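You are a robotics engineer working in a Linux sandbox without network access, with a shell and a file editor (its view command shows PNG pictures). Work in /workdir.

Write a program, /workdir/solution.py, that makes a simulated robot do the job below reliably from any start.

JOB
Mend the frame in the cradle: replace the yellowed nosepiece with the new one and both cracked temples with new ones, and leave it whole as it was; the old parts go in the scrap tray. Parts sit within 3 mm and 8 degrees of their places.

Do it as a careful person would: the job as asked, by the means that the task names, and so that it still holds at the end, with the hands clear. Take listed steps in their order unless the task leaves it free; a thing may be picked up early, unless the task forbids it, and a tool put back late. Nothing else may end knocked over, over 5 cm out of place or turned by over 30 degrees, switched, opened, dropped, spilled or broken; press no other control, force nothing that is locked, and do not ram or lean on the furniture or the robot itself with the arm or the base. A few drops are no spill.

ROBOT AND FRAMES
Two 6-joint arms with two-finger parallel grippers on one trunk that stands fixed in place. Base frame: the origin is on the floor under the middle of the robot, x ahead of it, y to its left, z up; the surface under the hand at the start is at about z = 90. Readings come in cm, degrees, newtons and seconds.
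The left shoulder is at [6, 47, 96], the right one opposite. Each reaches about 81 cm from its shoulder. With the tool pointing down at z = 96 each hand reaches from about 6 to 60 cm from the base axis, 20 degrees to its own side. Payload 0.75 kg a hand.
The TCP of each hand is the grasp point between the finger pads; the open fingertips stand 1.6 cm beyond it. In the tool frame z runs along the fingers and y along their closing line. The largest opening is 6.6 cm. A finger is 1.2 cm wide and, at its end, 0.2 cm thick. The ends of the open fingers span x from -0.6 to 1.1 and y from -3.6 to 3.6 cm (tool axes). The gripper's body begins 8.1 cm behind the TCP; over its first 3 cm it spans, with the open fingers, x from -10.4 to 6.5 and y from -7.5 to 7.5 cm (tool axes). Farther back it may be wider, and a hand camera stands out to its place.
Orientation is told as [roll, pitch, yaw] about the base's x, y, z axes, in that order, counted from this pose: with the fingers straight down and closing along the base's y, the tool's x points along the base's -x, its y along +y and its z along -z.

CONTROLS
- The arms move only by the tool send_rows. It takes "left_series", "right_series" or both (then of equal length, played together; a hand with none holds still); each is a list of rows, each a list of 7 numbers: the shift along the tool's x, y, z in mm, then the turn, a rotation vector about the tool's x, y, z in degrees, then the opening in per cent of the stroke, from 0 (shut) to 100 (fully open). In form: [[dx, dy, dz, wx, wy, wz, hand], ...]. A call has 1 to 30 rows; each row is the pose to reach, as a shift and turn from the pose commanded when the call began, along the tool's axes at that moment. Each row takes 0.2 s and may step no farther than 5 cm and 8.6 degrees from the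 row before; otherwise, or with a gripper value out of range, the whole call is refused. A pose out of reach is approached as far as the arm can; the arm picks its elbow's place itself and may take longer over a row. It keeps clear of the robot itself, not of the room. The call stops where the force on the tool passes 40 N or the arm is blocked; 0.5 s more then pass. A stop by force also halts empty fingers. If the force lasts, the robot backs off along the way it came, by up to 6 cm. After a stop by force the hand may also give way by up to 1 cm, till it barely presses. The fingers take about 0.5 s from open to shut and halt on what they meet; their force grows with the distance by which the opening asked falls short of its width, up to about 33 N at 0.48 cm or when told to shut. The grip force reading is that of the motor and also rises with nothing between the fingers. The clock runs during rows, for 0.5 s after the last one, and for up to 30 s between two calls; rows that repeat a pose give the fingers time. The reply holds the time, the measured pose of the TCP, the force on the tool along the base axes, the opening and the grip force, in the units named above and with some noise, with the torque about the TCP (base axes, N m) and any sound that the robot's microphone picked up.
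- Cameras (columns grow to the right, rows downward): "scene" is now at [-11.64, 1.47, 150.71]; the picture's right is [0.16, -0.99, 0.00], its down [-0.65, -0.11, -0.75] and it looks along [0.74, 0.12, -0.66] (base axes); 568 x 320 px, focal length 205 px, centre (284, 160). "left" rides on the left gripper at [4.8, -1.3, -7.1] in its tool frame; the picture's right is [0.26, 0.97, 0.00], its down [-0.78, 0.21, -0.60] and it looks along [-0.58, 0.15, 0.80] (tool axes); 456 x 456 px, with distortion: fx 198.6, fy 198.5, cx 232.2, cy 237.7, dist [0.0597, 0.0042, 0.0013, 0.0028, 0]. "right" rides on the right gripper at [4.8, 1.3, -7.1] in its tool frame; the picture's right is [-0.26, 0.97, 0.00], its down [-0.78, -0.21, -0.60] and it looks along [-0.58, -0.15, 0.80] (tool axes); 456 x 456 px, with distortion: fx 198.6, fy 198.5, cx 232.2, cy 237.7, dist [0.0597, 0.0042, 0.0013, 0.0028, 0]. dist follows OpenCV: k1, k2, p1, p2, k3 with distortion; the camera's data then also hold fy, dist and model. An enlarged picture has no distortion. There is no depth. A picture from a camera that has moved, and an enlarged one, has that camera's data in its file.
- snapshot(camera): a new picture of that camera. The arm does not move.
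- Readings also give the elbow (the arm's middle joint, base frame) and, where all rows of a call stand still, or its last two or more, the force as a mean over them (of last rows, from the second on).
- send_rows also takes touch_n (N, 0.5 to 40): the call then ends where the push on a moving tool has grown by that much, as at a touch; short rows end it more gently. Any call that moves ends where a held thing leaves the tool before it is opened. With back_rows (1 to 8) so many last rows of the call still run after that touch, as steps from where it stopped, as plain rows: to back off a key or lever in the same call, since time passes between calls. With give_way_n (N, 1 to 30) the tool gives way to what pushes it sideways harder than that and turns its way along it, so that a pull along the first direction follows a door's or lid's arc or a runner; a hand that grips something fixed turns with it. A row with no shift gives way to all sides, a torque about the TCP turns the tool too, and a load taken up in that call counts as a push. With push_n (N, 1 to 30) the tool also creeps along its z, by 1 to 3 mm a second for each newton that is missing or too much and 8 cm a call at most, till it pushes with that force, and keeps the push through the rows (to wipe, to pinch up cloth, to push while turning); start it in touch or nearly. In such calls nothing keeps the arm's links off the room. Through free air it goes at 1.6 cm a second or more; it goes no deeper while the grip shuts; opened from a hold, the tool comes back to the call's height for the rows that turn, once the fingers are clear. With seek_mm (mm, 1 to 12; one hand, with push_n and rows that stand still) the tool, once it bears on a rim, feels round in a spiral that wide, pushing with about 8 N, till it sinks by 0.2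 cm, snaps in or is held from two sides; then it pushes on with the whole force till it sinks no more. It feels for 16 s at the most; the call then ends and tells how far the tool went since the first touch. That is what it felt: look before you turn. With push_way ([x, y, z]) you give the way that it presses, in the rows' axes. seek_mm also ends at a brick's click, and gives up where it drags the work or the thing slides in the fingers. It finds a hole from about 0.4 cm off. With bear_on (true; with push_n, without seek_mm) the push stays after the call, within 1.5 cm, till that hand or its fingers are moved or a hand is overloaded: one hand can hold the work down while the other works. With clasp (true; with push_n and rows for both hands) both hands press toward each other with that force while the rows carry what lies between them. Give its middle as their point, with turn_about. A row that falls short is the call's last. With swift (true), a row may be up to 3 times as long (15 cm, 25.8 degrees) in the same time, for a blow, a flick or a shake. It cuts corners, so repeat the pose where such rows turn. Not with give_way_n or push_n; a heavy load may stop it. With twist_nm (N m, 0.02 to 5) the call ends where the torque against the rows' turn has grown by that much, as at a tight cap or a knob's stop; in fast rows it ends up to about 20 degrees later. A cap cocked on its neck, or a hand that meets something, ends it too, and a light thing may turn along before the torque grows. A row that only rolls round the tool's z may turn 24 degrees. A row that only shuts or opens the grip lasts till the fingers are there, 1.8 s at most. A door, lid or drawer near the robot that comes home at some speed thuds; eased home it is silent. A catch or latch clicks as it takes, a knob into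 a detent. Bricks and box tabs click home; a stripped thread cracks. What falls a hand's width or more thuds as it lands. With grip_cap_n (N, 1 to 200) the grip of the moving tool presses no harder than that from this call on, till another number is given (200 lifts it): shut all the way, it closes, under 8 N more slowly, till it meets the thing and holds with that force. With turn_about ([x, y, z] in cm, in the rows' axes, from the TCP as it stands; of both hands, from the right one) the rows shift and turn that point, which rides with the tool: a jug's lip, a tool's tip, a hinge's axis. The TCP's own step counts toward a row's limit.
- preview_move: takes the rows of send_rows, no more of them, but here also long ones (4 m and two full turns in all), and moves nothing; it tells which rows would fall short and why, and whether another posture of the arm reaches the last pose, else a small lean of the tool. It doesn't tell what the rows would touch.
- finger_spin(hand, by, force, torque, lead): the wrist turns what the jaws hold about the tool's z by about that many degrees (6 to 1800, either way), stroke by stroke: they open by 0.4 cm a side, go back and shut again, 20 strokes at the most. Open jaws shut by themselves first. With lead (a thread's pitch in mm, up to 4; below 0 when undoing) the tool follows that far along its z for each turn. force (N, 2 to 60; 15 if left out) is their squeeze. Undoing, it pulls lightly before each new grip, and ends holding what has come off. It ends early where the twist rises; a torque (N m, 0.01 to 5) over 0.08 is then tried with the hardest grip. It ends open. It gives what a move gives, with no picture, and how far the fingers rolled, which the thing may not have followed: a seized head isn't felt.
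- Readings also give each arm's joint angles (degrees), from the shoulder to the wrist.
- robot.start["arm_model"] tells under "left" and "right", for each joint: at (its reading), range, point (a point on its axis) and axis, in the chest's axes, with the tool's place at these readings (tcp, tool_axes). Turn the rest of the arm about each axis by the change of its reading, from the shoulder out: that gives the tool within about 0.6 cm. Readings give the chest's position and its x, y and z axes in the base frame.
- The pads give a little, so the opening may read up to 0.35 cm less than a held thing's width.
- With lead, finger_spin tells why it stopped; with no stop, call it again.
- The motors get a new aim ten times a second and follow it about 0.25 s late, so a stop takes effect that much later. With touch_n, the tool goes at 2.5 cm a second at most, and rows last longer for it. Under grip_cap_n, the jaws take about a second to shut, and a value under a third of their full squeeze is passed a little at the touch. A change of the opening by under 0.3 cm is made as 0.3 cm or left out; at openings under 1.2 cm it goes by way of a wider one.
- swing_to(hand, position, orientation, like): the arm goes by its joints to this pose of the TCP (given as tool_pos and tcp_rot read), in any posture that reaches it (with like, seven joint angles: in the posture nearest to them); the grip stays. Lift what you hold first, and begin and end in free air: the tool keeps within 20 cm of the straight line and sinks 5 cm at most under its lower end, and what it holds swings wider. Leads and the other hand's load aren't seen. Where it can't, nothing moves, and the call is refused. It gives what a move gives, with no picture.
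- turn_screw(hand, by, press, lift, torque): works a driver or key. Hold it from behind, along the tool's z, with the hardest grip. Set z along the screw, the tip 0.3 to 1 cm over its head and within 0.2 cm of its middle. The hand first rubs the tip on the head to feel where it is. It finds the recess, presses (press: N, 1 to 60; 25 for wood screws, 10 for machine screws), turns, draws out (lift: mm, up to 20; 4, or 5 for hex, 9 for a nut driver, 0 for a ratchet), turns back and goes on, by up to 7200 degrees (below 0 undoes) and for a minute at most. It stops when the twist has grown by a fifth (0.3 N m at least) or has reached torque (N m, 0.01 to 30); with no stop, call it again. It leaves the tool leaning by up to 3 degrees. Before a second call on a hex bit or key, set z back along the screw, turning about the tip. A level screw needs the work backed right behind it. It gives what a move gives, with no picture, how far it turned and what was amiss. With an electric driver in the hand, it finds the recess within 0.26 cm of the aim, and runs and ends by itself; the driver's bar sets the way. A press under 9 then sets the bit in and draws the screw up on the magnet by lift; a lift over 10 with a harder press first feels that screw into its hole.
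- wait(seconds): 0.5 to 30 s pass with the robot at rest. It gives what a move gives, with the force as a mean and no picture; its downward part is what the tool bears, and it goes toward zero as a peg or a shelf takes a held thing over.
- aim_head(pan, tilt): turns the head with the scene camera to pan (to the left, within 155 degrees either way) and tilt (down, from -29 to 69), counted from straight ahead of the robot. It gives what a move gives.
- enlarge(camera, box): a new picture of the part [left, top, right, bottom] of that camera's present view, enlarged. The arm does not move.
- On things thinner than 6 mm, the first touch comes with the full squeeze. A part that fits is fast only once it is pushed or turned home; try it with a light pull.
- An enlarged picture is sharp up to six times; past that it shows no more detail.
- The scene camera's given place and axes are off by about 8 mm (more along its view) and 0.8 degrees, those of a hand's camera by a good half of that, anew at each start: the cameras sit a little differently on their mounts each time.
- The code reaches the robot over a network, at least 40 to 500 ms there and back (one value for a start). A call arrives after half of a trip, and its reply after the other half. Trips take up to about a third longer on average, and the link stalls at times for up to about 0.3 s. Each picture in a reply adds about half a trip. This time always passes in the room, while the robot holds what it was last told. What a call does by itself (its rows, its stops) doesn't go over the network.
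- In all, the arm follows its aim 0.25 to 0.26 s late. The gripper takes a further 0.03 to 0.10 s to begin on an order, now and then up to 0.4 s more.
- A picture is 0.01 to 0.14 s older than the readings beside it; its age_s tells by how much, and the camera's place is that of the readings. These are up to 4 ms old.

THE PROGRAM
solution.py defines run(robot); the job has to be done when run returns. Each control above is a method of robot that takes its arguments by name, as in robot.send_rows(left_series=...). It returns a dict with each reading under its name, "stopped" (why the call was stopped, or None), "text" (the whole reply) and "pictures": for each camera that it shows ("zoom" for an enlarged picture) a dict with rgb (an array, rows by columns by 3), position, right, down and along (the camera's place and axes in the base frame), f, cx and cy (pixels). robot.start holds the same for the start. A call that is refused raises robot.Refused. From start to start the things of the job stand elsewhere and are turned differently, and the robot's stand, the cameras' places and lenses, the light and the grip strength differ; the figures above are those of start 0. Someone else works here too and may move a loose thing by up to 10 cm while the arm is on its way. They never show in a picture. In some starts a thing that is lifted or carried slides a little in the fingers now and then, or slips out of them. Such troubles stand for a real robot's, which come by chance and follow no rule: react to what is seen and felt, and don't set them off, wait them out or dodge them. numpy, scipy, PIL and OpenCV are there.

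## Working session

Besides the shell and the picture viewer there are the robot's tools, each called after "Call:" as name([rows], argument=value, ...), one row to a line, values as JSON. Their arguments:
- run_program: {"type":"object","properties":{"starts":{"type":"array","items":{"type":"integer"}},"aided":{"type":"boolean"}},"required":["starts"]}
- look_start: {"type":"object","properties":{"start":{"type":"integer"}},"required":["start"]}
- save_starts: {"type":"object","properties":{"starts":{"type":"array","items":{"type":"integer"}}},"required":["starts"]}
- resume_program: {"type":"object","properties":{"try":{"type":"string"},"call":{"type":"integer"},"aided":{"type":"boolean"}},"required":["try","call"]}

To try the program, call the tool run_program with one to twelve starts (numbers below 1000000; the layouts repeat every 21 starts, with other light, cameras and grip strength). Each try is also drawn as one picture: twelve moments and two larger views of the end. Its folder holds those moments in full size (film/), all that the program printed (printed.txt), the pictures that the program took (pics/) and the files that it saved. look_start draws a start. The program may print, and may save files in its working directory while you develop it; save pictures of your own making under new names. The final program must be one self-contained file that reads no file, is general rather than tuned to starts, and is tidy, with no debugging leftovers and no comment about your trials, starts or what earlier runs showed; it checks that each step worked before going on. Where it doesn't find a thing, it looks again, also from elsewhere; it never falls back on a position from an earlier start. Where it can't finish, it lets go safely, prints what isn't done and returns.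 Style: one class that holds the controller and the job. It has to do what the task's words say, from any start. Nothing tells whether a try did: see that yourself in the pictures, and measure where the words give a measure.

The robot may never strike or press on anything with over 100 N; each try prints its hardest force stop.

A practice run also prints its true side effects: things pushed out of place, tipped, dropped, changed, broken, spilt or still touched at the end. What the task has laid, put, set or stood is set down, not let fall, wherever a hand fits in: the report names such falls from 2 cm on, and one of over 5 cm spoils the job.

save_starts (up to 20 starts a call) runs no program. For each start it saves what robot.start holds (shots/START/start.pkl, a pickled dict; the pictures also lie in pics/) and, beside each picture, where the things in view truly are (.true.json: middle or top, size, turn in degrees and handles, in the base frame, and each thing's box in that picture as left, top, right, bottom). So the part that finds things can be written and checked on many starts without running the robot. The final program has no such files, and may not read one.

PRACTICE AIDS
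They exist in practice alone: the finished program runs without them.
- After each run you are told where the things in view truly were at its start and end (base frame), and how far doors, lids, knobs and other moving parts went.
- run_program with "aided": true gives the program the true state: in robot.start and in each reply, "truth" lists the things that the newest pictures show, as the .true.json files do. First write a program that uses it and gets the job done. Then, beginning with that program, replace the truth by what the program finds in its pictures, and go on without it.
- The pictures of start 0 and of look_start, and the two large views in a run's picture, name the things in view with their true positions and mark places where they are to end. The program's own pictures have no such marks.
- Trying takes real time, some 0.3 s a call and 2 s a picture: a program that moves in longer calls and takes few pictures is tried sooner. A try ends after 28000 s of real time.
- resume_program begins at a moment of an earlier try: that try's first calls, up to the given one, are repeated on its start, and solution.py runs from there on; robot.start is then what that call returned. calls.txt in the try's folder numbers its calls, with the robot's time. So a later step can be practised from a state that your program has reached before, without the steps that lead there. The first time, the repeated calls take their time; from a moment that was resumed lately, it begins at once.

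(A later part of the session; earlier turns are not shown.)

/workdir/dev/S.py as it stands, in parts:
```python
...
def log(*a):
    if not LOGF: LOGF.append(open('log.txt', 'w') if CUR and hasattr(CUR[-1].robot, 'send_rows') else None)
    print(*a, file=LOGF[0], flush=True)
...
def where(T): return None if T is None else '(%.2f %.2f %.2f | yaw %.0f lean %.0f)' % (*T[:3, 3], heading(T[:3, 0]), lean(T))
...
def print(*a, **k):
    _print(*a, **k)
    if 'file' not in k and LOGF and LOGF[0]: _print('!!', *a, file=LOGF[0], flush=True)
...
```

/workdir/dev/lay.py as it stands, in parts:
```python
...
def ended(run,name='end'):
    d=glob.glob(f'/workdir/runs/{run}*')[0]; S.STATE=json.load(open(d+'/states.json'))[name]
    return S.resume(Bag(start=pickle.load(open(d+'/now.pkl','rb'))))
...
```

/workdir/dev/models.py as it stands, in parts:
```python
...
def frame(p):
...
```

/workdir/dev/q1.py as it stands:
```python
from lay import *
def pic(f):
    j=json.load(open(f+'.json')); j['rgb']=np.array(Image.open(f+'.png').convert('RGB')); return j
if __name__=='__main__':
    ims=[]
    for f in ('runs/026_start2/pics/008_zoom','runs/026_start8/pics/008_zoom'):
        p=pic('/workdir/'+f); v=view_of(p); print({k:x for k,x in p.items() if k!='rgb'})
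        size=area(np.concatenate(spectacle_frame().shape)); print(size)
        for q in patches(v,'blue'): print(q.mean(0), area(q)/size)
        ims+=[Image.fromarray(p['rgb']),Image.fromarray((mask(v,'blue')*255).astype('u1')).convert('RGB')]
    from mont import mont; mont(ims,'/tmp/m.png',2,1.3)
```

```bash
cd /workdir; cat src/g_job.py; cat dev/hooks.py dev/mk.sh
```

```text
    # ---- taking parts

    def close_on(self, arm, part, grip):
        """Go in along the fingers from the stand-off and grip."""
        T = part.at @ part.grips[grip]
        part.grip_cost[grip] += 0.3         # another try shall prefer another grip
        self.settle(arm, T @ shift(-2 * Z), 0.25)
        self.settle(arm, T, 0.2, 3)
        self.trim(arm, FINGERTIP, put(T, FINGERTIP), 0.13)
        self.fingers(arm, 0)
        if self.gap(arm) < EMPTY:
            raise RuntimeError(f"the {arm.name} hand missed the {part.name}")

    def let_go(self, arm, place, away):
        part = self.unload(arm, place)
        self.fingers(arm, part.opening)
        self.line(arm, away)

    def touch_down(self, arm, T):
        """Set the shut fingers on something from above."""
        self.travel(arm, shift(2.3 * Z) @ T)
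        self.settle(arm, shift(1.7 * Z) @ T, 0.3)
        self.settle(arm, shift(0.9 * Z) @ T, 0.2, 3)
        self.descend(arm, T, 0.6)
        return self.hand(arm)

    def lift_off(self, arm, T):
        """Lift the fingertips off the frame; tells whether it stayed behind, and so moved in the hand's picture."""
        def blue():
            return mask(view_of(self.call("snapshot", camera=arm.name)["pictures"][arm.name]), "blue")

        before = blue()
        self.line(arm, shift(2 * Z) @ T, free=False)
        after = blue()
        self.iou = np.minimum(before, after).sum() / (np.maximum(before, after).sum() + 1)  #DEV
        return np.minimum(before, after).sum() <= 0.55 * np.maximum(before, after).sum()

    def pull(self, part):
        """Pull an old part out of its socket while the other hand holds the frame down."""
        self.park(*self.arms)
        plan = self.plan_pull(part)
        arm, holder, grip = plan.arm, plan.arm.other, part.at @ part.grips[plan.grip]
        self.fingers(arm, part.opening)
        self.take_bearings(arm, grip)
        self.park(arm)
        self.fingers(holder, 0)
        self.take_bearings(holder, plan.hold)
        hold = self.touch_down(holder, plan.hold)
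        self.bear(holder, hold, FINGERTIP, -10 * Z, 4)
        self.travel(arm, grip @ STAND_OFF)
        self.locate(arm, rough=False)
        self.close_on(arm, part, plan.grip)
        T, self.sounds = self.hand(arm), ""
        peg = put(inv(T), part.at[:3, 3])
        for force in range(4, 33, 2):
            self.bear(holder, hold, FINGERTIP, -min(plan.lever * force + 5, 30) * Z)
            self.bear(arm, T, peg, force * Z)
            if "pop" in self.sounds or put(self.hand(arm), peg)[2] - part.at[2, 3] > 1:
                break
        if "pop" not in self.sounds:
            self.settle(arm, T, 0.2)
            raise RuntimeError(f"the {part.name} didn't come out")
        part.at = self.hand(arm) @ inv(T) @ part.at
        self.load(arm, part)
        self.line(arm, shift(3 * Z) @ T, free=False)
        self.bear(holder, hold, FINGERTIP, 0 * Z, 4)
        if not self.lift_off(holder, hold):
            self.touch_down(holder, hold)
            self.fingers(holder, 1.3)
            self.lift_off(holder, hold)

    def pick(self, part):
        """Pick a part off the bench or the board; returns the plan that it was taken by."""
        carrier = self.board if part.place == "board" else part
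        self.park(*self.arms)
        if carrier.at is None or (carrier is self.board and not self.recognise(None, carrier, 1.5)):
            self.search(carrier)
        measured_by = None
        for _ in range(5):
            plan = self.plan_fetch(part)
            if plan.score == -np.inf:
                raise RuntimeError(f"there is no way to take the {part.name}")
            arm = plan.arm
            self.fingers(arm, part.opening)
            if arm is not measured_by:
                measured_by = arm if self.inspect(arm, carrier) else None
                continue
            self.travel(arm, part.at @ part.grips[plan.grip] @ STAND_OFF)
            if self.recognise(arm, part):
                self.close_on(arm, part, plan.grip)
                self.load(arm, part)
                self.line(arm, shift(3 * Z) @ self.hand(arm), 0.6, free=False)
                return plan
            part.grip_cost[plan.grip] += 0.3
            measured_by = None
        raise RuntimeError(f"the {part.name} isn't where it was seen")

    def set_down(self, arm, T, place, height=3):
        """Lower the hand to a pose, or until it touches, and let go."""
        self.settle(arm, shift(0.6 * height * Z) @ T, 0.3)
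        self.descend(arm, T, 0.2)
        self.let_go(arm, place, shift(height * Z) @ T)

    def lay_aside(self, arm, spot):
        T = spot @ inv(arm.load.in_hand)
        self.travel(arm, shift(3 * Z) @ T)
        self.set_down(arm, T, "bench")

    def fetch(self, part):
        """Get a part into a hand that can take it to where it belongs; returns that hand."""
        for _ in range(3):
            if part.place != "hand":
                plan = self.pick(part)
                if plan.spot is not None:
                    self.lay_aside(plan.arm, plan.spot)
            if part.place == "hand":
                return next(arm for arm in self.arms if arm.load is part)
        raise RuntimeError(f"the {part.name} can't be gripped as it is needed")

    def discard(self, arm):
        """Lay the held part in the scrap tray, which is looked for again once the hand is over it."""
        part = arm.load
        self.park(arm.other)
        for _ in range(3):
            T, tray = self.drop_pose(arm, part, part.in_hand)[0], self.tray.at
            if T is None:
                break
            self.travel(arm, shift(6 * Z) @ T)
            if not (self.recognise(None, self.tray) or self.recognise(arm, self.tray)):
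                self.search(self.tray)
            elif length(put(self.tray.at, self.tray.marks) - put(tray, self.tray.marks)).max() < 0.8:
                self.set_down(arm, T, "tray", 6)
                part.at = None
                return
        raise RuntimeError(f"the {part.name} can't be laid in the scrap tray")

    # ---- fitting parts

    def sight_load(self, arm):
        """Measure the held part, which may have slid in the fingers, against the frame with both cameras."""
        part, views = arm.load, []
        for eye in self.arms:
            whole = self.locate(eye, rough=False) or self.locate(eye)
            if whole is None:
                return False
            views.append(self.look(eye, put(self.held(arm), part.near_peg), 14))
            views[-1].T, views[-1].hide = whole.T, whole.hide + boxes_of(self.parts)

        seen = fit_held(part, self.hand(arm), views, self.seat(part))
        self.views, self.seen = views, seen  #DEV
        if seen.share - seen.wrong < 0.42:
            return False
        part.in_hand = inv(self.hand(arm)) @ seen.T
        return True

    def offset(self, arm):
        """Where the tip of the held part's peg is from the mouth of its socket."""
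        return put(inv(self.seat(arm.load)) @ self.held(arm), -arm.load.peg * Z)

    def over_seat(self, arm, height):
        """The hand's pose that holds the peg's tip that high over the socket's mouth."""
        part = arm.load
        return self.seat(part) @ shift((height + part.peg) * Z) @ inv(part.in_hand)

    def sight_peg(self, arm):
        """See where the held part's peg has got to; returns its tip in the hand's axes."""
        if not any(self.sight_load(arm) for _ in range(2)):
            raise RuntimeError(f"the {arm.load.name} isn't seen well in the hand")
        return put(arm.load.in_hand, -arm.load.peg * Z)

    def enter(self, arm, aside):
        """Line the peg up with the wrist and lower it with the shoulder alone; tells whether it went in."""
        goal = put(self.seat(arm.load), (*aside, -0.42))
        self.line(arm, self.over_seat(arm, 0.55))
        tip = self.sight_peg(arm)
        for _ in range(3):
            self.trim(arm, tip, goal, 0.06, SHOULDER_JOINT)
            q, dip = self.joints(arm), self.reach_with(arm, SHOULDER_JOINT, tip, goal)[0]
            self.command(arm, q + arm.lead + np.linspace(0, 1, 5)[1:, None] * (dip + np.sign(dip) * arm.slack))
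            tip = self.sight_peg(arm)
            if length(self.offset(arm)[:2]) > 0.35:
                break
            if self.offset(arm)[2] < -0.1:
                return True
        self.line(arm, shift(0.7 * Z) @ self.hand(arm), free=False)
        return False

    def insert(self, arm):
        """Guide the held part's peg into its socket and press it home."""
        part = arm.load
        self.park(arm.other)
        self.fingers(arm.other, STROKE)
        self.take_bearings(arm, self.over_seat(arm, 0))
        self.travel(arm, self.over_seat(arm, 2.5))
        for T in self.lookouts(arm, self.over_seat(arm, 0)):
            self.travel(arm.other, T)
            if self.sight_load(arm):
                break
        self.line(arm, self.over_seat(arm, 1.6))
        self.sight_peg(arm)
        if not any(self.enter(arm, aside) for aside in ((0, 0), (0, 0.07), (0, -0.07), (0.07, 0), (-0.07, 0))):
            raise RuntimeError(f"the peg of the {part.name} doesn't find its socket")
        home = self.push_home(arm, self.over_seat(arm, -part.peg), part.in_hand[:3, 3], 6 if part.top else 30)
        if not home and not part.top:
            raise RuntimeError(f"the {part.name} didn't snap home")
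        self.let_go(arm, "seat" if home else "socket", self.hand(arm) @ STAND_OFF)
        part.at = self.seat(part)

    def push_home(self, arm, T, point, most):
        """Press down ever harder until the peg snaps in; tells whether it did."""
        self.sounds = ""
        for force in range(3, most + 1, 3):
            stopped = not self.bear(arm, T, point, -force * Z)
            if stopped or "snap" in self.sounds or put(self.hand(arm), point)[2] < put(T, point)[2] - 0.8:
                break
        self.bear(arm, self.hand(arm), point, -3 * Z, 3)
        return "snap" in self.sounds

    def press(self, part):
        """Press a part that sits loose in its socket home with the shut fingertips."""
        arm, T = self.plan_press(part)
        self.park(arm.other)
        self.take_bearings(arm, T)
        self.fingers(arm, 0)
        T = self.touch_down(arm, T)
        home = self.push_home(arm, T, put(inv(T), put(part.at, part.top * Z)), 30)
        self.line(arm, shift(2.5 * Z) @ T, free=False)
        if not home:
            self.fingers(arm, STROKE)
            self.take_bearings(arm, T)
            part.place = "socket" if self.recognise(arm, part) else "bench"
            raise RuntimeError(f"the {part.name} didn't snap home")
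        part.place = "seat"

    # ---- the job

    def take_off(self, part):
        """Pull an old part, scrap it, and see that it lies in the tray and not beside it."""
        if part.place == "seat":
            self.pull(part)
        if part.place != "tray":
            self.discard(self.fetch(part))
        self.park(*self.arms)
        if self.scan(None, part, self.work_place()) or not self.shows(part, placed(self.tray.at, [TRAY_INSIDE])):
            part.place = "bench"
            raise RuntimeError(f"the {part.name} isn't seen in the scrap tray")

    def put_on(self, part):
        """Fit a new part, and see that it stays on the frame."""
        if part.place not in ("socket", "seat"):
            self.insert(self.fetch(part))
        if part.place == "socket":
            self.press(part)
        if not self.shows(part, placed(part.at, part.bulk)):
            raise RuntimeError(f"the {part.name} isn't seen on the frame")

    def empty_hands(self):
        """Lay what is still held on a free patch of the bench."""
        for arm in self.arms:
            if arm.load:
                self.park(arm.other)
                floors = self.frame.at @ pose(about(Z, 90), np.c_[grid((-8, 8), (0, -6, 6), (0,)).T])
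                T = min((self.drop_pose(arm, arm.load, arm.load.in_hand, floor) for floor in floors),
                        key=lambda drop: drop[1])[0]
                if T is None:
                    raise RuntimeError(f"there is no place to lay the {arm.load.name}")
                self.travel(arm, shift(6 * Z) @ T)
                self.set_down(arm, T, "bench", 6)

    def recover(self):
        """Stop pressing, let go of what is still fast and back away."""
        for arm in self.arms:
            self.bear(arm, self.hand(arm), FINGERTIP, 0 * Z, 3)
            if not arm.load:
                self.fingers(arm, max(arm.opening, 2.2))
            self.line(arm, shift(2 * Z) @ self.hand(arm) @ (np.eye(4) if arm.load else STAND_OFF), free=False)

    def attempt(self, step, *arguments):
        """Try a step a few times; tells whether it worked.  Whatever goes wrong, the hands back away."""
        for _ in range(4):
            try:
                step(*arguments)
                return True
            except Exception as trouble:
                print(trouble)
                if not isinstance(trouble, RuntimeError): print(traceback.format_exc()[-900:])  #DEV
            with suppress(RuntimeError, self.robot.Refused):
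                self.recover()
        return False

    def steps(self):
        """The job's steps; a new part is put on only where the old one has come off."""
        def free(*parts):
            return [part for part in parts if all(old.seat != part.seat or old.place != "seat" for old in self.old)]

        nose, right, left = self.new
        yield from product([self.take_off], self.old)
        yield from product([self.put_on], free(nose))
        left_first = self.board.at is not None and self.ease(left, right) > self.ease(right, left) + 0.5
        yield from product([self.put_on], free(left, right) if left_first else free(right, left))

    def mend(self):
        done = []
        if self.attempt(self.survey):
            for step, part in self.steps():
                if self.attempt(step, part):
                    done.append(part)
                elif not self.attempt(self.empty_hands):
                    break
        self.attempt(self.park, *self.arms)
        for part in others(self.old, done):
            print(f"Not done: the {part.name} isn't in the scrap tray.")
        for part in others(self.new, done):
            print(f"Not done: the {part.name} isn't fitted.")


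# ---- development hooks
import pickle, json, time, base64, zlib, traceback
from PIL import Image
np.set_printoptions(precision=2, suppress=True, linewidth=170)
QUIET = [0]
_call = Mender.call
def call(self, control, **a):
    self.ncall = getattr(self, 'ncall', 0) + 1
    class R:
        def __getattr__(s, n):
            def f(**k):
                rep = getattr(robot, n)(**k)
                if 'zoom' in rep.get('pictures', {}): self.pic = rep['pictures']['zoom']
                for l in rep['text'].split('\n'):
                    if n not in ('enlarge', 'snapshot') and not l.startswith(('time_s', 'left_', 'right_', 'chest', 'head pan')) and 'joints allow' not in l and 'stops so far' not in l: log('   >>', self.ncall, l[:170])
                return rep
            return f
    robot = self.robot; self.robot = R()
    try: return _call(self, control, **a)
    finally: self.robot = robot
Mender.call = call
LOGF = []
def log(*a):
    if not LOGF: LOGF.append(open('log.txt', 'w') if CUR and hasattr(CUR[-1].robot, 'send_rows') else None)
    print(*a, file=LOGF[0], flush=True)
_fit = fit
def fit(*a, **k):
    r = _fit(*a, **k); fit.last = (round(float(r.share), 2), int(r.count)); return r
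fit.last = None
def draw(view, pieces, im=None, col=(255, 0, 0)):
    im = np.clip(view.image, 0, 255).astype('u1') if im is None else im
    for u in outline(view, pieces, getattr(view, 'hide', ()), 3)[1]: im[int(u[1]):int(u[1]) + 2, int(u[0]):int(u[0]) + 2] = col
    return im
def describe(T):
    z = T[:3, 2]; yaw = heading(z); tilt = 180 - lean(T); M = pointing(yaw, tilt).T @ T[:3, :3]
    return '(%.1f %.1f %.1f | %.0f %.0f %.0f)' % (*put(T, FINGERTIP), yaw, tilt, heading(M[:, 0]))
def where(T): return None if T is None else '(%.2f %.2f %.2f | yaw %.0f lean %.0f)' % (*T[:3, 3], heading(T[:3, 0]), lean(T))
STATES = {}; CUR = []
def mark(m, name):
    d = {k: v for k, v in m.__dict__.items() if k not in ('robot', 'now', 'pic', 'lenses', 'views', 'seen')}
    d['lenses'] = {k: {**p, 'rgb': np.zeros(p['rgb'].shape[:2] + (3,), 'u1')} for k, p in m.lenses.items()}
    STATES[name] = (m.ncall, base64.b64encode(zlib.compress(pickle.dumps(slim(d)))).decode())
    json.dump(STATES, open('states.json', 'w')); log('MARK', name, 'call', m.ncall, 't', m.now['time_s'], 'cpu %.0f' % time.process_time())
KEEP = ('at', 'place', 'rest', 'in_hand', 'handled')
def slim(d):
    out = {k: d[k] for k in ('lenses', 'sounds', 'ncall')}
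    out['things'] = [{k: getattr(t, k) for k in KEEP if hasattr(t, k)} for t in (d['frame'], d['tray'], d['board'], *d['parts'])]
    out['clutter'] = d['clutter'].bulk
    out['arms'] = [{**{k: v for k, v in a.__dict__.items() if k not in ('other', 'load')}, 'load': a.load and a.load.name} for a in d['arms']]
    return out
def resume(robot):
    d = pickle.loads(zlib.decompress(base64.b64decode(STATE[1])))
    m = Mender(Bag(start={**robot.start, 'pictures': d['lenses']})); m.robot = robot; m.sounds, m.ncall, m.clutter.bulk = d['sounds'], d['ncall'], d['clutter']
    for t, v in zip((m.frame, m.tray, m.board, *m.parts), d['things']): t.__dict__.update(v)
    for a, v in zip(m.arms, d['arms']): a.__dict__.update(v); a.load = next((p for p in m.parts if p.name == v['load']), None)
    return m
_init = Mender.__init__
def init(self, robot): _init(self, robot); self.ncall = 0; CUR.append(self)
Mender.__init__ = init
def run(robot):
    try: test(robot)
    except Exception:
        print(traceback.format_exc()[-900:])
    m = CUR[-1]; mark(m, 'end'); pickle.dump({k: v for k, v in m.now.items() if k != 'pictures'}, open('now.pkl', 'wb'))
def wrap(name, after=None, before=None):
    if not hasattr(Mender, name): return
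    f = getattr(Mender, name)
    def g(self, *a, **k):
        if before: before(self, *a, **k)
        r = f(self, *a, **k)
        if after: after(self, r, *a, **k)
        return r
    setattr(Mender, name, g)
wrap('note', lambda m, r, t, seen: log('  note', m.ncall, t.name, r, '%.2f %d' % (seen.share, seen.count), where(getattr(seen, 'T', None))))
wrap('calibrate', lambda m, r, a: log('  calibrate', a.name, fit.last, a.mount[:3, 3], angle(a.mount)))
wrap('locate', before=lambda m, a, rough=True: setattr(a, 'was', put(m.hand(a), FINGERTIP)),
     after=lambda m, r, a, rough=True: log('  locate', m.ncall, a.name, r is not None, fit.last, put(m.hand(a), FINGERTIP) - a.was))
wrap('travel', before=lambda m, a, T: log('  travel', m.ncall + 1, a.name, describe(T)))
VERB = [0]
def rel(m, arm):
    T = inv(m.seat(arm.load)) @ m.held(arm)
    return '%s %s' % (m.offset(arm), angle(T).round(1))
def show(m, arm, name):
    P = placed(m.held(arm), arm.load.shape)
    Image.fromarray(np.concatenate([draw(v, placed(m.frame.at, m.frame.shape), draw(v, P, None, (255, 255, 0))) for v in m.views], 1)).save(name + '.jpg', quality=88)
def after_sight(m, r, a, *k):
    log('  sight', m.ncall, r, '%.2f %d w%.2f' % (m.seen.share, m.seen.count, m.seen.wrong) if m.views else None, 'before', a.before, 'now', rel(m, a))
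    if m.views: show(m, a, 'sight%03d' % m.ncall)
wrap('sight_load', after_sight, lambda m, a, *k: (setattr(a, 'before', m.offset(a)), setattr(m, 'views', None)))
wrap('plan_pull', lambda m, p, part: log('PULL', part.name, p.arm.name, describe(part.at @ part.grips[p.grip]), 'hold', describe(p.hold), 'lever %.1f gap %.1f score %.1f' % (p.lever, p.gap, p.score)))
wrap('plan_fetch', lambda m, p, part: p.score > -99 and log('FETCH', part.name, p.arm.name, p.grip, describe(part.at @ part.grips[p.grip]), 'spot', where(p.spot), 'score %.1f' % p.score))
wrap('close_on', lambda m, r, a, part, g: log('  gripped', m.ncall, m.gap(a), put(m.hand(a), FINGERTIP) - put(part.at @ part.grips[g], FINGERTIP)))
wrap('bear', lambda m, r, a, T, p, f, *k: log('    bear', m.ncall, a.name, round(f[2]), put(m.hand(a), p) - put(T, p), m.now[a.name + '_ft_force']))
wrap('let_go', before=lambda m, a, place, away: log('  let go', m.ncall + 1, a.load.name, place, where(m.held(a)), 'low %.2f' % put(m.held(a), np.concatenate(a.load.shape))[:, 2].min()))
for _n in ('survey', 'pull', 'pick', 'discard', 'lay_aside', 'insert', 'press'):
    wrap(_n, lambda m, r, *a, _n=_n: mark(m, '%s%d' % (_n, m.ncall)))
_fit_held = fit_held
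def fit_held(part, hand, views, seat):
    r = _fit_held(part, hand, views, seat)
    if LOGF and LOGF[0]:
        vs = [{**vars(v), 'masks': {}, 'image': cv2.imencode('.jpg', np.clip(v.image, 0, 255).astype('u1'), [1, 97, cv2.IMWRITE_JPEG_SAMPLING_FACTOR, cv2.IMWRITE_JPEG_SAMPLING_FACTOR_444])[1]} for v in views]
        pickle.dump(dict(name=part.name, in_hand=part.in_hand, hand=hand, views=vs, seat=seat, T=r.T), open('held%03d.pkl' % CUR[-1].ncall, 'wb'))
    return r
_print = print
def print(*a, **k):
    _print(*a, **k)
    if 'file' not in k and LOGF and LOGF[0]: _print('!!', *a, file=LOGF[0], flush=True)
wrap('lift_off', lambda m, r, a, T: log('  lift off', m.ncall, r, 'iou %.2f' % m.iou))
wrap('trim', lambda m, r, a, p, g, w, later=0: log('  trim', m.ncall, np.array(m.misses), '->', put(m.hand(a), p) - g))
wrap('enter', lambda m, r, a, aside: log('  enter', m.ncall, r))
wrap('plan_press', lambda m, r, part: log('PRESS', r[0].name, describe(r[1]), 'reserve %.0f' % reserve(r[0], shift(2.5 * Z) @ r[1])))
wrap('touch_down', lambda m, r, a, T: log('  touch', m.ncall, put(r, FINGERTIP) - put(T, FINGERTIP)))
wrap('map_clutter', lambda m, r: log('  clutter', [(*b.min(0)[:2].round().astype(int).tolist(), *b.max(0)[:2].round().astype(int).tolist()) for b in m.clutter.bulk]))

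wrap('shows', lambda m, r, part, region: log('  shows', m.ncall, part.name, r, 'area %.2f' % m.area))
LINES = []
wrap('line', lambda m, r, a, goal, *k, **kk: LINES.append('    line %d miss %s dq %s lead %s slack %s F %s' % (m.ncall, put(m.hand(a), FINGERTIP) - put(goal, FINGERTIP), m.joints(a) - joints_for(a, goal), a.lead, a.slack, m.now[a.name + '_ft_force'])))
_settle = Mender.settle
def settle(self, *a, **k):
    try: return _settle(self, *a, **k)
    except RuntimeError:
        for l in LINES[-4:]: log(l)
        raise
Mender.settle = settle
cd /workdir
cat src/a_geo.py src/b_shapes.py src/c_vision.py src/d_core.py $(ls src/[e-y]_*.py 2>/dev/null) dev/hooks.py > solution.py; cp solution.py dev/S.py
if [ -n "$1" ]; then python3 -c "
import json,glob
print('STATE = %r' % json.load(open(glob.glob('/workdir/runs/$1*/states.json')[0]))['$2'])" >> solution.py; fi
cat >> solution.py
```

```bash
cd /workdir; tail -40 solution.py | cut -c1-200 | grep -v '^STATE'; ls runs | tail -22; cat dev/lay.py dev/fake.py | cut -c1-220
```

```text
def fit_held(part, hand, views, seat):
    r = _fit_held(part, hand, views, seat)
    if LOGF and LOGF[0]:
        vs = [{**vars(v), 'masks': {}, 'image': cv2.imencode('.jpg', np.clip(v.image, 0, 255).astype('u1'), [1, 97, cv2.IMWRITE_JPEG_SAMPLING_FACTOR, cv2.IMWRITE_JPEG_SAMPLING_FACTOR_444])[1]} for v i
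        pickle.dump(dict(name=part.name, in_hand=part.in_hand, hand=hand, views=vs, seat=seat, T=r.T), open('held%03d.pkl' % CUR[-1].ncall, 'wb'))
    return r
_print = print
def print(*a, **k):
    _print(*a, **k)
    if 'file' not in k and LOGF and LOGF[0]: _print('!!', *a, file=LOGF[0], flush=True)
wrap('lift_off', lambda m, r, a, T: log('  lift off', m.ncall, r, 'iou %.2f' % m.iou))
wrap('trim', lambda m, r, a, p, g, w, later=0: log('  trim', m.ncall, np.array(m.misses), '->', put(m.hand(a), p) - g))
wrap('enter', lambda m, r, a, aside: log('  enter', m.ncall, r))
wrap('plan_press', lambda m, r, part: log('PRESS', r[0].name, describe(r[1]), 'reserve %.0f' % reserve(r[0], shift(2.5 * Z) @ r[1])))
wrap('touch_down', lambda m, r, a, T: log('  touch', m.ncall, put(r, FINGERTIP) - put(T, FINGERTIP)))
wrap('map_clutter', lambda m, r: log('  clutter', [(*b.min(0)[:2].round().astype(int).tolist(), *b.max(0)[:2].round().astype(int).tolist()) for b in m.clutter.bulk]))

wrap('shows', lambda m, r, part, region: log('  shows', m.ncall, part.name, r, 'area %.2f' % m.area))
LINES = []
wrap('line', lambda m, r, a, goal, *k, **kk: LINES.append('    line %d miss %s dq %s lead %s slack %s F %s' % (m.ncall, put(m.hand(a), FINGERTIP) - put(goal, FINGERTIP), m.joints(a) - joints_for(a, go
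_settle = Mender.settle
def settle(self, *a, **k):
    try: return _settle(self, *a, **k)
    except RuntimeError:
        for l in LINES[-4:]: log(l)
        raise
Mender.settle = settle
def test(robot):
    m=resume(robot); a=m.right; a.opening=0; a.lead=np.array([0,0,0,0,0,0.]); P=put(m.frame.at@SEATS['nose'],block(0*Z,np.array([4,4,3])))
    T0=m.hand(a); ims=[]
    def shot():
        print(put(m.hand(a),FINGERTIP)-put(T0,FINGERTIP), m.gap(a), m.now['right_grasp_force'], m.now['right_ft_force'])
        ims.append(np.clip(m.look(a,P).image,0,255).astype('u1'))
    shot()
    for cap in (16,8,4,2,1):
        m.send(a,[np.eye(4)]*2,grip_cap_n=cap); shot()
    m.fingers(a,3.2); shot()
    m.line(a,T0@shift(-3*Z)); shot()
    Image.fromarray(np.concatenate([np.concatenate(ims[:4],1),np.concatenate(ims[4:],1)],0)).resize((1200,600)).save('seq.png')
041_start100
041_start103
041_start84
041_start86
041_start87
041_start89
041_start90
041_start92
041_start95
041_start99
042_start105
042_start106
042_start107
042_start109
042_start111
042_start113
042_start116
042_start117
042_start121
042_start122
043_start116
044_start116
import sys,json,glob; sys.path.insert(0,'/workdir/dev')
from S import *
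import S
def things(s):
    T={}
    for f in glob.glob(f'/workdir/shots/{s}/pics/*.true.json'):
        for t in json.load(open(f))['things']:
            if 'centre' in t and not any(u['centre']==t['centre'] for u in T.get(t['name'],[])): T.setdefault(t['name'],[]).append(t)
    return T
def ended(run,name='end'):
    d=glob.glob(f'/workdir/runs/{run}*')[0]; S.STATE=json.load(open(d+'/states.json'))[name]
    return S.resume(Bag(start=pickle.load(open(d+'/now.pkl','rb'))))
def mender(s,stage=0):
    T=things(s); m=Mender(Bag(start=pickle.load(open(f'/workdir/shots/{s}/start.pkl','rb')))); m.T=T
    x,y=T['glasses front'][0]['centre'][:2]; ok=lambda T: Bag(share=1,count=99,T=T); N=Mender.note
    S.log=lambda *a:None
    m.note(m.frame,ok(shift((x,y,90)))); m.note(m.tray,ok(shift((x-.5,y+18.5,90))))
    if 'spares board' in T: b=T['spares board'][0]; m.note(m.board,ok(pose(about(Z,b['yaw']+90),(*b['centre'][:2],90))))
    if 'new nosepiece' in T:
        b=T['new nosepiece'][0]; n=m.new[0]; n.at=lying(n,n.rest,b['yaw']+90,np.array(b['centre']))
    m.clutter.bulk=[span(x+24,100,-90,90,0,30),span(x+13.2,x+33,y-27,y-1,0,5),span(x+13.8,x+16,y+13,y+24,0,5),span(x+12,x+27,y+28,y+46,0,5)]
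    for p in m.old[:stage]: p.at=None; p.place='tray'
    for a in m.arms:
        P=pose(pointing(-45*a.side,10),(26,38*a.side,118)); m.now[a.name+'_tool_pos']=P[:3,3]; m.now[a.name+'_tcp_rot']=Rotation.from_matrix(P[:3,:3]@FINGERS_DOWN).as_euler('xyz',degrees=True)
    return m
from lay import *
from q1 import pic
TRUE={0:((40,-1),(35.6,-16.8,-103),(49.3,-25.4,81)),1:((40,-1),(34.7,-22,-79),(50.3,-10.8,49)),2:((40,19),(41.2,-.4,-82),(46.6,27.6,0)),3:((40,-1),(43.5,-20.3,-94),(29,-25.9,-151)),
4:((40,19),(40.5,2.5,-81),(29.2,7.8,122)),5:((40,-1),(39.9,-21.9,-94),(30,-17,85)),6:((45,19),(41,2.5,-84),(35.3,17.3,-32)),7:((40,19),(35,.6,-90),(41.5,-6.3,78)),
8:((40,9),(39.3,-10.7,-79),(47.4,13.5,-134)),9:((40,-1),(35.5,-21.6,-80),(47.8,-2.7,50)),10:((40,-1),(40.9,-19.9,-78),(28.2,-1.5,-15)),11:((40,-1),(36.5,-19.2,-97),(48.1,-14.2,-94)),
12:((45,-6),(42.6,-25.7,-78),(35,-13.7,-80)),13:((40,-1),(42,-17.7,-70),(28.6,-4.8,22)),14:((40,19),(40.9,1.8,-76),(29.4,-.3,-87)),15:((40,-1),(35.9,-17.9,-83),(50.2,-11.6,72)),
16:((40,-1),(37.3,-19.7,-69),(46.8,-8.9,-175)),17:((40,14),(37.8,-8.2,-89),(46,4.2,-70)),18:((40,19),(37.7,3.5,-97),(35.1,-7.8,-107)),19:((40,9),(36.4,-12,-98),(49.5,4.2,10))}
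class Fake:
    Refused=ValueError
    def __init__(s,start):
        d=glob.glob(f'/workdir/runs/02[78]_start{start}')[0]; fs=sorted(f[:-4] for f in glob.glob(d+'/pics/*.png'))
        s.scene=pic([f for f in fs if 'scene' in f][-1]); z=[pic(f) for f in fs if 'zoom' in f]; s.n=0
        s.start={**pickle.load(open(d+'/now.pkl','rb')),'pictures':{'scene':s.scene}}
        f=s.scene['f']*6; s.f=f; s.c=(np.array([s.scene['cx'],s.scene['cy']])+.5)*6-.5
        M=np.zeros((1920,3408,3),'u1')
        for p in [s.scene]+z:
            k=f/p['f']; A=np.array([[k,0,s.c[0]-k*p['cx']],[0,k,s.c[1]-k*p['cy']]])
            W=cv2.warpAffine(p['rgb'],A,(3408,1920),flags=cv2.INTER_CUBIC); m=np.zeros(p['rgb'].shape[:2],'u1'); m[3:-3,3:-3]=1; m=cv2.warpAffine(m,A,(3408,1920),flags=cv2.INTER_NEAREST)
            M[m>0]=W[m>0]
        s.M=M
    def enlarge(s,camera,box):
        s.n+=1; l,t,r,b=[6*v for v in box]; k=568/(r-l); h=int(round((b-t)*k)); im=cv2.resize(s.M[t:b,l:r],(568,h),interpolation=cv2.INTER_AREA)
        return {'text':'','pictures':{'zoom':{**s.scene,'rgb':im,'f':s.f*k,'cx':(s.c[0]-l+.5)*k-.5,'cy':(s.c[1]-t+.5)*k-.5}}}
def layout(L,gone=(),off=(0,0)):
    m=mender(0); (x,y),b,n=TRUE[L]; ok=lambda T: Bag(share=1,count=99,T=T); O=shift((*off,0))
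    m.note(m.frame,ok(O@shift((x,y,90)))); m.note(m.tray,ok(O@shift((x-.5,y+18.5,90)))); m.note(m.board,ok(O@pose(about(Z,b[2]+90),(*b[:2],90))))
    p=m.new[0]; p.at=O@lying(p,p.rest,n[2]+90,np.array([*n[:2],90])); x+=off[0]; y+=off[1]
    m.clutter.bulk=[span(x+24,100,-90,90,0,30),span(x+13.2,x+33,y-27,y-1,0,5),span(x+13.8,x+16,y+13,y+24,0,5),span(x+12,x+27,y+28,y+46,0,5)]
    for k in gone: m.old[k].at=None; m.old[k].place='tray'
    return m
```

```bash
cd /workdir; for r in runs/043* runs/044*; do echo $r; cat $r/printed.txt | head -30 | cut -c1-200; done; cat dev/r2.py dev/r3.py dev/rep.py dev/pc.py | cut -c1-220
```

```text
runs/043_start116
[0. 0. 0.] 1.96 [  52.36   50.5    32.3     2.51   96.19 -126.32]
[-0.01 -0.01 -0.05] 3.15 [  52.38   50.54   32.31    2.45   96.21 -126.31]
[-0.12 -0.12  0.03] 3.15 [  52.42   51.23   30.82    2.42   97.72 -126.23]
[-0.07 -0.    1.98] 3.15 [  52.42   54.23   21.22    2.43  104.05 -126.25]
[-0.09 -0.08  3.47] 3.15 [  52.41   54.96   16.82    2.36  106.91 -126.86]
runs/044_start116
[0. 0. 0.] 1.96 33.4 [-2.1, -3.0, 4.3]
[ 0.   -0.02  0.03] 1.99 17.8 [1.3, 1.6, 5.9]
[-0.01 -0.03  0.05] 1.99 7.1 [-10.4, -13.2, 0.0]
[ 0.02  0.   -0.  ] 2.03 4.0 [8.8, 10.8, 10.9]
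[ 0.02  0.   -0.  ] 2.03 3.7 [8.5, 9.9, 10.1]
[0.02 0.   0.01] 2.03 3.0 [0.7, 0.1, 5.6]
[-0.   -0.03 -0.03] 3.22 0.0 [0.2, 1.2, 3.0]
[-0.16 -0.11  2.05] 3.22 0.0 [-6.3, -9.0, -1.0]
from fake import *
import time
for L in map(int,sys.argv[1:]):
  for off in ((0,0),(.7,.5)):
    for gone in ((),(0,),(0,1)):
        m=layout(L,gone,off); p=m.old[len(gone)]; t=time.time(); O=shift(-m.frame.at[:3,3])
        try: q=m.plan_pull(p); print(L,off,p.seat,q.arm.name,describe(O@p.at@p.grips[q.grip]),'hold',describe(O@q.hold),'lv %.1f tight %.1f sc %.1f  %.0fs'%(q.lever,q.gap,q.score,time.time()-t),flush=True)
        except RuntimeError as e: print(L,off,e)
from fake import *
for L in map(int,sys.argv[1:]):
    m=layout(L,(0,1,2)); n,r,l=m.new; out='%d'%L
    def d(p):
        q=m.plan_fetch(p)
        if q.score<-99: return ' %s NONE'%p.seat
        T=p.grips[q.grip]; k=describe(T).split('|')
        return ' | %s %s h%s %s %.1f%s'%(p.seat,q.arm.name[0],k[0].split()[-1],k[1][:-1],q.score,' aside' if q.spot is not None else '')
    out+=d(n); n.at=m.seat(n); n.place='seat'
    e=(m.ease(r,l),m.ease(l,r)); out+='  ease %.1f %.1f'%e
    for p in ((l,r) if e[1]>e[0]+.5 else (r,l)): out+=d(p); p.at=m.seat(p); p.place='seat'
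    print(out,flush=True)
import sys,glob,re
for r in sys.argv[1:]:
  for d in sorted(glob.glob(f'/workdir/runs/{int(r):03d}*')):
    try: L=open(d+'/log.txt').read().split('\n')
    except: print(d,'no log'); continue
    out=[];n=0;f=None;lastf={}
    for i,l in enumerate(L):
        w=l.split()
        if not w: continue
        if w[0]=='PULL': out.append('|pull:%s,lv%s'%(l.split('(')[0].split()[-1][0],re.search(r'lever (\S+)',l)[1]))
        if w[0]=='sight': n+=1
        if w[0]=='gripped': out.append('g'+w[2])
        if 'heard' in l:
            nxt=next((x.split() for x in L[i+1:i+4] if x.split()[:1]==['bear']),None)
            out.append(l.split('heard: ')[1].replace(' ','')+('@%s'%nxt[3] if nxt and nxt[1]==w[1] else '#'+w[1]))
        if 'stopped' in l and 'changed by as much' not in l: out.append('[STOP#%s %s]'%(w[1],l.split('): ')[-1][:48].replace('the force on the tool passed its limit at','')))
        if w[0]=='!!': out.append('[!! '+l[3:70]+']')
        if w[0]=='MARK':
            k=re.sub(r'\d','',w[1])
            if k=='insert': out.append('ins(%d)#%s'%(n,w[3])); n=0
            if k=='lay_aside': out.append('aside')
            if k=='pick': out.append('|pick#'+w[3])
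            if k=='end': out.append('END %s calls cpu %s'%(w[3],w[-1]))
        if w[0]=='note' and 'False' in l and not (' 0.00 0 ' in l and 'new' not in l): out.append('(no %s#%s)'%(l.split(' False')[0].split()[-1],w[1]))
        if w[0]=='shows': out.append('a'+w[-1])
        if w[0]=='let' and ' tray ' in l: out.append('drop%.1f'%(float(w[-1])-90.4))
    print(d.split('/')[-1],' '.join(out))
import sys,glob
def picture(run,call):
    d=glob.glob(f'/workdir/runs/{run}*')[0]; fs=sorted(f[:-4] for f in glob.glob(d+'/pics/*.png') if '/000_' not in f)
    calls=[int(l.split()[0]) for l in open(d+'/calls.txt') if l.split()[-1] in('enlarge','snapshot')]
    assert len(calls)==len(fs),(len(calls),len(fs))
    return fs[calls.index(call)]
if __name__=='__main__':
    from mont import mont
    cs=sys.argv[4:]; mont([picture(sys.argv[1],int(c))+'.png' for c in cs],'/tmp/m.png',int(sys.argv[2]),float(sys.argv[3]),cs)
```

```bash
cd /workdir; python3 - <<'E'
import glob,re
rows=[]
for d in sorted(glob.glob('runs/04[0-2]*')):
    try: L=open(d+'/log.txt').read().split('\n')
    except: continue
    cur=None
    for l in L:
        if l.startswith('PULL'): cur=l; ious=[]
        if 'lift off' in l: ious.append(l.split()[-1])
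        if l.startswith('MARK pull') and cur:
            w=cur.split(); h=re.findall(r'\((.*?)\)',cur)
            rows.append((d[5:].replace('start',''),w[2][:5],h[1],cur.split('lever')[1][:13],ious))
for r in rows:
    if r[1]!='nosep': print(*r)
E
```

```text
040_64 left 39.5 4.0 91.9 | 12 59 4  1.2 gap 1.2  ['0.01']
040_64 right 39.3 -3.5 91.9 | 18 60 23  1.3 gap 1.2  ['0.05']
040_67 left 43.7 20.5 93.7 | 38 67 -10  1.9 gap 1.6  ['0.04']
040_67 right 42.7 17.1 91.9 | 26 61 0  1.3 gap 1.1  ['0.14']
040_73 left 40.0 2.8 91.9 | 13 55 6  1.2 gap 1.2  ['0.04']
040_73 right 39.6 -4.6 91.8 | 20 59 34  1.4 gap 1.2  ['0.05']
040_75 left 44.9 -1.6 91.9 | 10 55 0  1.2 gap 1.3  ['0.02']
040_75 right 44.6 -9.0 91.9 | 25 58 23  1.5 gap 1.1  ['0.05']
040_76 left 41.0 3.4 91.8 | 12 47 -179  1.2 gap 1.2  ['0.12']
040_76 right 40.8 -3.9 91.9 | 29 60 -6  1.3 gap 1.1  ['0.25']
040_77 left 41.5 20.4 93.7 | 38 67 -11  1.9 gap 1.6  ['0.14']
040_77 right 40.5 16.7 91.8 | 26 62 31  1.4 gap 1.1  ['0.05']
040_81 left 42.5 19.7 93.7 | 38 67 -11  1.9 gap 1.6  ['0.11']
040_81 right 41.4 16.3 91.9 | 29 61 1  1.4 gap 1.1  ['0.05']
041_103 left 38.9 11.7 91.9 | 16 60 0  1.2 gap 1.2  ['0.03']
041_103 right 38.6 4.3 91.9 | 19 63 22  1.4 gap 1.3  ['0.08']
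041_84 left 41.0 3.2 91.8 | 12 48 -178  1.2 gap 1.3  ['0.17']
041_84 right 41.0 -4.5 91.9 | 12 62 4  1.3 gap 1.1  ['0.06']
041_86 left 41.2 19.1 93.7 | 35 66 -9  1.9 gap 1.7  ['0.14']
041_86 right 40.1 16.0 91.9 | 28 62 10  1.4 gap 1.1  ['0.05']
041_87 left 41.6 2.9 91.9 | 12 56 6  1.2 gap 1.2  ['0.01']
041_87 right 41.3 -4.4 91.9 | 19 61 26  1.4 gap 1.2  ['0.06']
041_89 left 38.6 3.6 91.9 | 14 57 10  1.2 gap 1.2  ['0.01']
041_89 right 38.5 -3.9 91.9 | 20 62 24  1.3 gap 1.2  ['0.01']
041_90 left 45.8 18.7 93.7 | 39 70 -6  1.9 gap 1.3  ['0.15']
041_92 left 40.9 13.2 91.9 | 17 58 7  1.2 gap 1.1  ['0.02']
041_92 right 40.5 5.5 91.9 | 16 61 21  1.3 gap 1.2  ['0.03']
041_99 left 40.6 2.6 91.8 | 11 48 -178  1.2 gap 1.3  ['0.20']
041_99 right 40.4 -4.8 91.9 | 17 62 5  1.3 gap 1.2  ['0.22']
042_105 left 42.1 2.9 91.8 | 13 49 -179  1.2 gap 1.2  ['0.14']
042_105 right 42.0 -5.1 91.9 | 15 62 1  1.2 gap 1.1  ['0.07']
042_106 left 40.5 4.3 91.9 | 14 60 8  1.2 gap 1.2  ['0.02']
042_106 right 40.1 -3.2 91.9 | 19 62 22  1.4 gap 1.3  ['0.01']
042_107 left 40.5 17.8 93.7 | 35 66 -9  1.9 gap 1.7  ['0.07']
042_107 right 39.4 14.8 91.9 | 30 61 16  1.4 gap 1.1  ['0.22']
042_111 left 47.3 20.6 93.7 | 44 69 -11  1.9 gap 1.1  ['0.17']
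042_111 right 46.1 16.6 91.9 | 29 61 6  1.6 gap 1.1  ['0.07']
042_113 left 39.3 13.0 91.9 | 17 60 6  1.2 gap 1.2  ['0.10']
042_113 right 39.3 5.2 91.9 | 18 61 21  1.3 gap 1.2  ['0.06']
042_116 left 40.6 3.1 91.9 | 8 56 2  1.2 gap 1.3  ['0.00']
042_116 right 40.5 -4.8 91.9 | 12 62 1  1.2 gap 1.1  ['0.24']
042_117 left 44.6 -2.6 91.9 | 9 57 -3  1.2 gap 1.3  ['0.00']
042_117 right 44.6 -9.9 91.9 | 23 62 22  1.3 gap 1.1  ['0.01']
042_121 left 40.4 2.4 91.8 | 12 48 -178  1.2 gap 1.3  ['0.18']
042_121 right 40.2 -4.8 91.9 | 21 63 24  1.4 gap 1.3  ['0.10']
042_122 left 41.1 14.3 93.4 | 22 54 -104  1.9 gap 2.1  ['0.62', '0.46']
042_122 right 39.8 11.5 91.9 | 19 63 24  1.4 gap 1.3  ['0.05']
```

```bash
cd /workdir; cp -r src dev/src_042; python3 - <<'E'
import glob,re,collections
G=collections.defaultdict(list)
for d in sorted(glob.glob('runs/04[0-2]*')):
    try: L=open(d+'/log.txt').read().split('\n')
    except: continue
    for l in L:
        if l.startswith(('PULL','FETCH')): cur=l.split('(')[0].split(); 
        if l.startswith('  gripped'): G[cur[0]+' '+' '.join(cur[1:3])].append(float(l.split()[2]))
for k,v in G.items(): print(k,sorted(v))
E
bash dev/mk.sh </dev/null; cd dev; grep -n "FETCH\|nosepiece\|!!" ../runs/042_start106/log.txt | head -20; python3 - <<'E'
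from fake import *
m=ended('042_start106'); p=m.new[0]; print(where(p.at), where(m.frame.at), [(b.min(0).round(1),b.max(0).round(1)) for b in m.clutter.bulk])
E
```

```text
PULL cracked left [0.73, 0.73, 0.73, 0.73, 0.73, 0.73, 0.74, 0.74, 0.74, 0.74, 0.75, 0.75, 0.75, 0.76, 0.76, 0.76, 0.79, 0.8, 0.83, 0.84, 0.84, 0.85, 0.85, 0.86]
PULL cracked right [0.65, 0.65, 0.65, 0.65, 0.65, 0.65, 0.65, 0.65, 0.65, 0.66, 0.66, 0.66, 0.66, 0.66, 0.66, 0.66, 0.67, 0.67, 0.67, 0.67, 0.73, 0.73, 0.76]
PULL yellowed nosepiece [1.96, 1.97, 1.97, 2.08, 2.08, 2.09, 2.09, 2.1, 2.1, 2.11, 2.11, 2.11, 2.11, 2.11, 2.12, 2.12, 2.13, 2.13, 2.13, 2.14, 2.15, 2.15, 2.16]
FETCH new nosepiece [1.6, 1.61, 1.62, 1.65, 1.66, 1.7, 1.7, 1.7, 1.71, 1.71, 1.72, 1.72, 1.72, 1.74, 1.74, 1.75, 1.75, 1.76, 1.76, 1.77, 1.78, 1.78, 1.79, 1.81, 1.81, 1.82, 1.85]
FETCH new left [0.31, 0.31, 0.31, 0.31, 0.32, 0.32, 0.32, 0.32, 0.32, 0.32, 0.32, 0.32, 0.32, 0.32, 0.33, 0.33, 0.34, 0.73, 0.74, 0.75, 0.76, 0.78, 0.8]
FETCH new right [0.31, 0.31, 0.31, 0.31, 0.32, 0.32, 0.32, 0.32, 0.32, 0.32, 0.32, 0.32, 0.32, 0.32, 0.32, 0.32, 0.32, 0.33, 0.33, 0.33, 0.34, 0.82]
8:  note 17 new nosepiece True 0.96 44 (49.80 -9.34 90.51 | yaw 142 lean 20)
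82:PULL yellowed nosepiece left (39.9 0.4 92.6 | -102 40 0) hold (40.9 -3.3 91.7 | 44 41 40) lever 1.9 gap 1.7 score 0.9
117:  let go 155 yellowed nosepiece tray (39.57 18.92 91.55 | yaw 1 lean 40) low 90.93
120:  note 160 yellowed nosepiece False 0.12 7 (20.02 26.27 90.88 | yaw 75 lean 90)
121:  shows 161 yellowed nosepiece True area 3.25
122:!! there is no way to take the new nosepiece
125:!! there is no way to take the new nosepiece
132:!! there is no way to take the new nosepiece
135:!! there is no way to take the new nosepiece
140:FETCH new left temple right 222 (39.4 -17.9 95.6 | 11 54 0) spot None score 2.6
141:FETCH new right temple right 648 (40.0 -22.7 98.9 | 11 30 -0) spot None score 2.4
142:FETCH new right temple right 4 (40.2 -22.6 94.5 | 11 46 0) spot None score 1.8
143:FETCH new left temple right 220 (39.3 -17.9 95.5 | 11 46 0) spot None score 2.9
147:FETCH new left temple right 222 (39.4 -17.9 95.6 | 11 54 -0) spot None score 2.6
150:FETCH new left temple right 222 (39.2 -17.9 95.2 | 12 54 0) spot None score 2.6
185:FETCH new right temple right 648 (40.1 -22.7 98.9 | 11 30 0) spot None score 2.4
188:FETCH new right temple right 648 (40.0 -22.4 98.5 | 12 30 0) spot None score 2.4
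221:!! Not done: the new nosepiece isn't fitted.
(49.80 -9.34 90.51 | yaw 142 lean 20) (39.80 -0.10 90.00 | yaw 1 lean 0) [(array([ 63.8, -90. ,   0. ]), array([100.,  90.,  30.])), (array([53.1, 17.3,  0. ]), array([55.4, 23.5,  5. ])), (array([ 53.1, -26.8,   0. ]), array([76.6, -0.7,  5. ])), (array([ 51.6, -26.8,   0. ]), array([57.1, -8.7,  5. ])), (array([51.1, 28.8,  0. ]), array([65.5, 46.3,  5. ])), (array([ 46.6, -37.3,   0. ]), array([ 71. , -28.7,   5. ])), (array([ 58.5, -25.2,   0. ]), array([73.9, -7.4,  5. ]))]
```

```bash
cd /workdir/dev; sed -n 1,14p ../runs/042_start106/log.txt | cut -c1-250; python3 pc.py 042_start106 2 1.3 6 18; grep -h clutter ../runs/04[12]*/log.txt | cut -c1-260
```

```text
  calibrate left (0.89, 137) [0.23 0.1  0.02] [ 0.07  0.09 -0.02]
  calibrate right (0.95, 149) [ 0.28 -0.05 -0.31] [ 0.04  0.15 -0.09]
  travel 3 left (26.0 38.0 116.4 | -45 10 0)
  travel 4 right (26.0 -38.0 116.4 | 45 10 -0)
  note 9 frame True 0.76 276 (39.80 -0.10 90.00 | yaw 1 lean 0)
  note 11 spares board True 0.93 160 (34.74 -21.30 90.00 | yaw 11 lean 0)
  note 13 scrap tray True 0.89 173 (39.03 18.50 90.00 | yaw 0 lean 0)
  note 17 new nosepiece True 0.96 44 (49.80 -9.34 90.51 | yaw 142 lean 20)
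  clutter [(64, -90, 100, 90), (53, 17, 55, 23), (53, -27, 77, -1), (52, -27, 57, -9), (51, 29, 65, 46), (47, -37, 71, -29), (58, -25, 74, -7)]
  travel 19 left (25.1 2.9 102.6 | -15 50 -0)
  locate 20 left True (0.82, 231) [-0.51 -0.11  0.34]
  travel 21 left (26.0 38.0 116.4 | -45 10 0)
  travel 22 right (23.1 0.8 99.8 | 0 60 0)
  locate 23 right True (0.83, 212) [-0.29  0.16 -0.43]
  clutter [(65, -90, 100, 90), (54, 16, 56, 22), (54, -28, 77, -2), (54, 28, 66, 45), (46, -39, 70, -30)]
  clutter [(62, -90, 100, 90), (51, 24, 53, 30), (51, -19, 74, 7), (59, 9, 65, 18), (49, 35, 63, 54), (44, -36, 68, -22), (56, -18, 70, -12)]
  clutter [(64, -90, 100, 90), (53, 16, 56, 22), (53, -28, 77, -2), (62, 2, 68, 10), (53, 28, 65, 43), (47, -38, 71, -30)]
  clutter [(64, -90, 100, 90), (53, 35, 55, 41), (52, -7, 74, 19), (61, 21, 67, 29), (52, 46, 66, 68)]
  clutter [(65, -90, 100, 90), (55, 16, 57, 22), (54, -29, 78, -2), (54, 28, 68, 45)]
  clutter [(62, -90, 100, 90), (50, -26, 72, -2), (58, 2, 64, 10), (44, -36, 57, -29), (50, 27, 61, 43), (55, -33, 66, -28)]
  clutter [(69, -90, 100, 90), (58, 35, 60, 41), (57, -7, 80, 18), (66, 21, 72, 29), (57, 46, 70, 67)]
  clutter [(64, -90, 100, 90), (54, 26, 56, 32), (53, -17, 76, 8), (62, 11, 68, 19), (58, -13, 73, -12), (53, 37, 67, 57)]
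  clutter [(63, -90, 100, 90), (53, 17, 55, 23), (52, -27, 75, -2), (53, 29, 66, 47)]
  clutter [(64, -90, 100, 90), (53, 15, 56, 21), (53, -28, 76, -3), (61, 1, 68, 9), (58, -24, 66, -14), (52, 27, 66, 45), (46, -39, 69, -30)]
  clutter [(65, -90, 100, 90), (55, 16, 58, 22), (55, -29, 79, -2), (53, 28, 68, 46), (48, -39, 72, -31), (61, -27, 76, -14)]
  clutter [(64, -90, 100, 90), (53, 17, 55, 23), (53, -27, 77, -1), (52, -27, 57, -9), (51, 29, 65, 46), (47, -37, 71, -29), (58, -25, 74, -7)]
  clutter [(63, -90, 100, 90), (52, 34, 54, 40), (52, -8, 73, 17), (60, 19, 66, 27), (57, -4, 70, -3), (50, 45, 64, 66), (51, -9, 65, -5)]
  clutter [(70, -90, 100, 90), (60, 37, 62, 44), (59, -6, 84, 21), (66, -1, 81, -1), (58, 49, 73, 70)]
  clutter [(63, -90, 100, 90), (52, 25, 54, 31), (52, -17, 74, 8), (60, 11, 66, 19), (57, -13, 71, -12), (50, 36, 63, 56), (45, -34, 68, -20)]
  clutter [(64, -90, 100, 90), (53, 16, 56, 22), (53, -28, 75, -2), (61, 1, 68, 10), (53, 28, 66, 45), (58, -23, 66, -13)]
  clutter [(68, -90, 100, 90), (57, 10, 59, 16), (57, -33, 80, -7), (65, -4, 71, 4), (56, -40, 61, -35), (55, 22, 69, 38), (63, -31, 76, -23)]
  clutter [(64, -90, 100, 90), (53, 15, 55, 21), (53, -29, 77, -3), (52, 27, 65, 44), (47, -40, 71, -31)]
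  clutter [(64, -90, 100, 90), (53, 31, 55, 37), (52, -11, 74, 14), (61, 17, 67, 25), (58, -6, 72, -6), (52, 42, 65, 63), (46, -28, 69, -13)]
```

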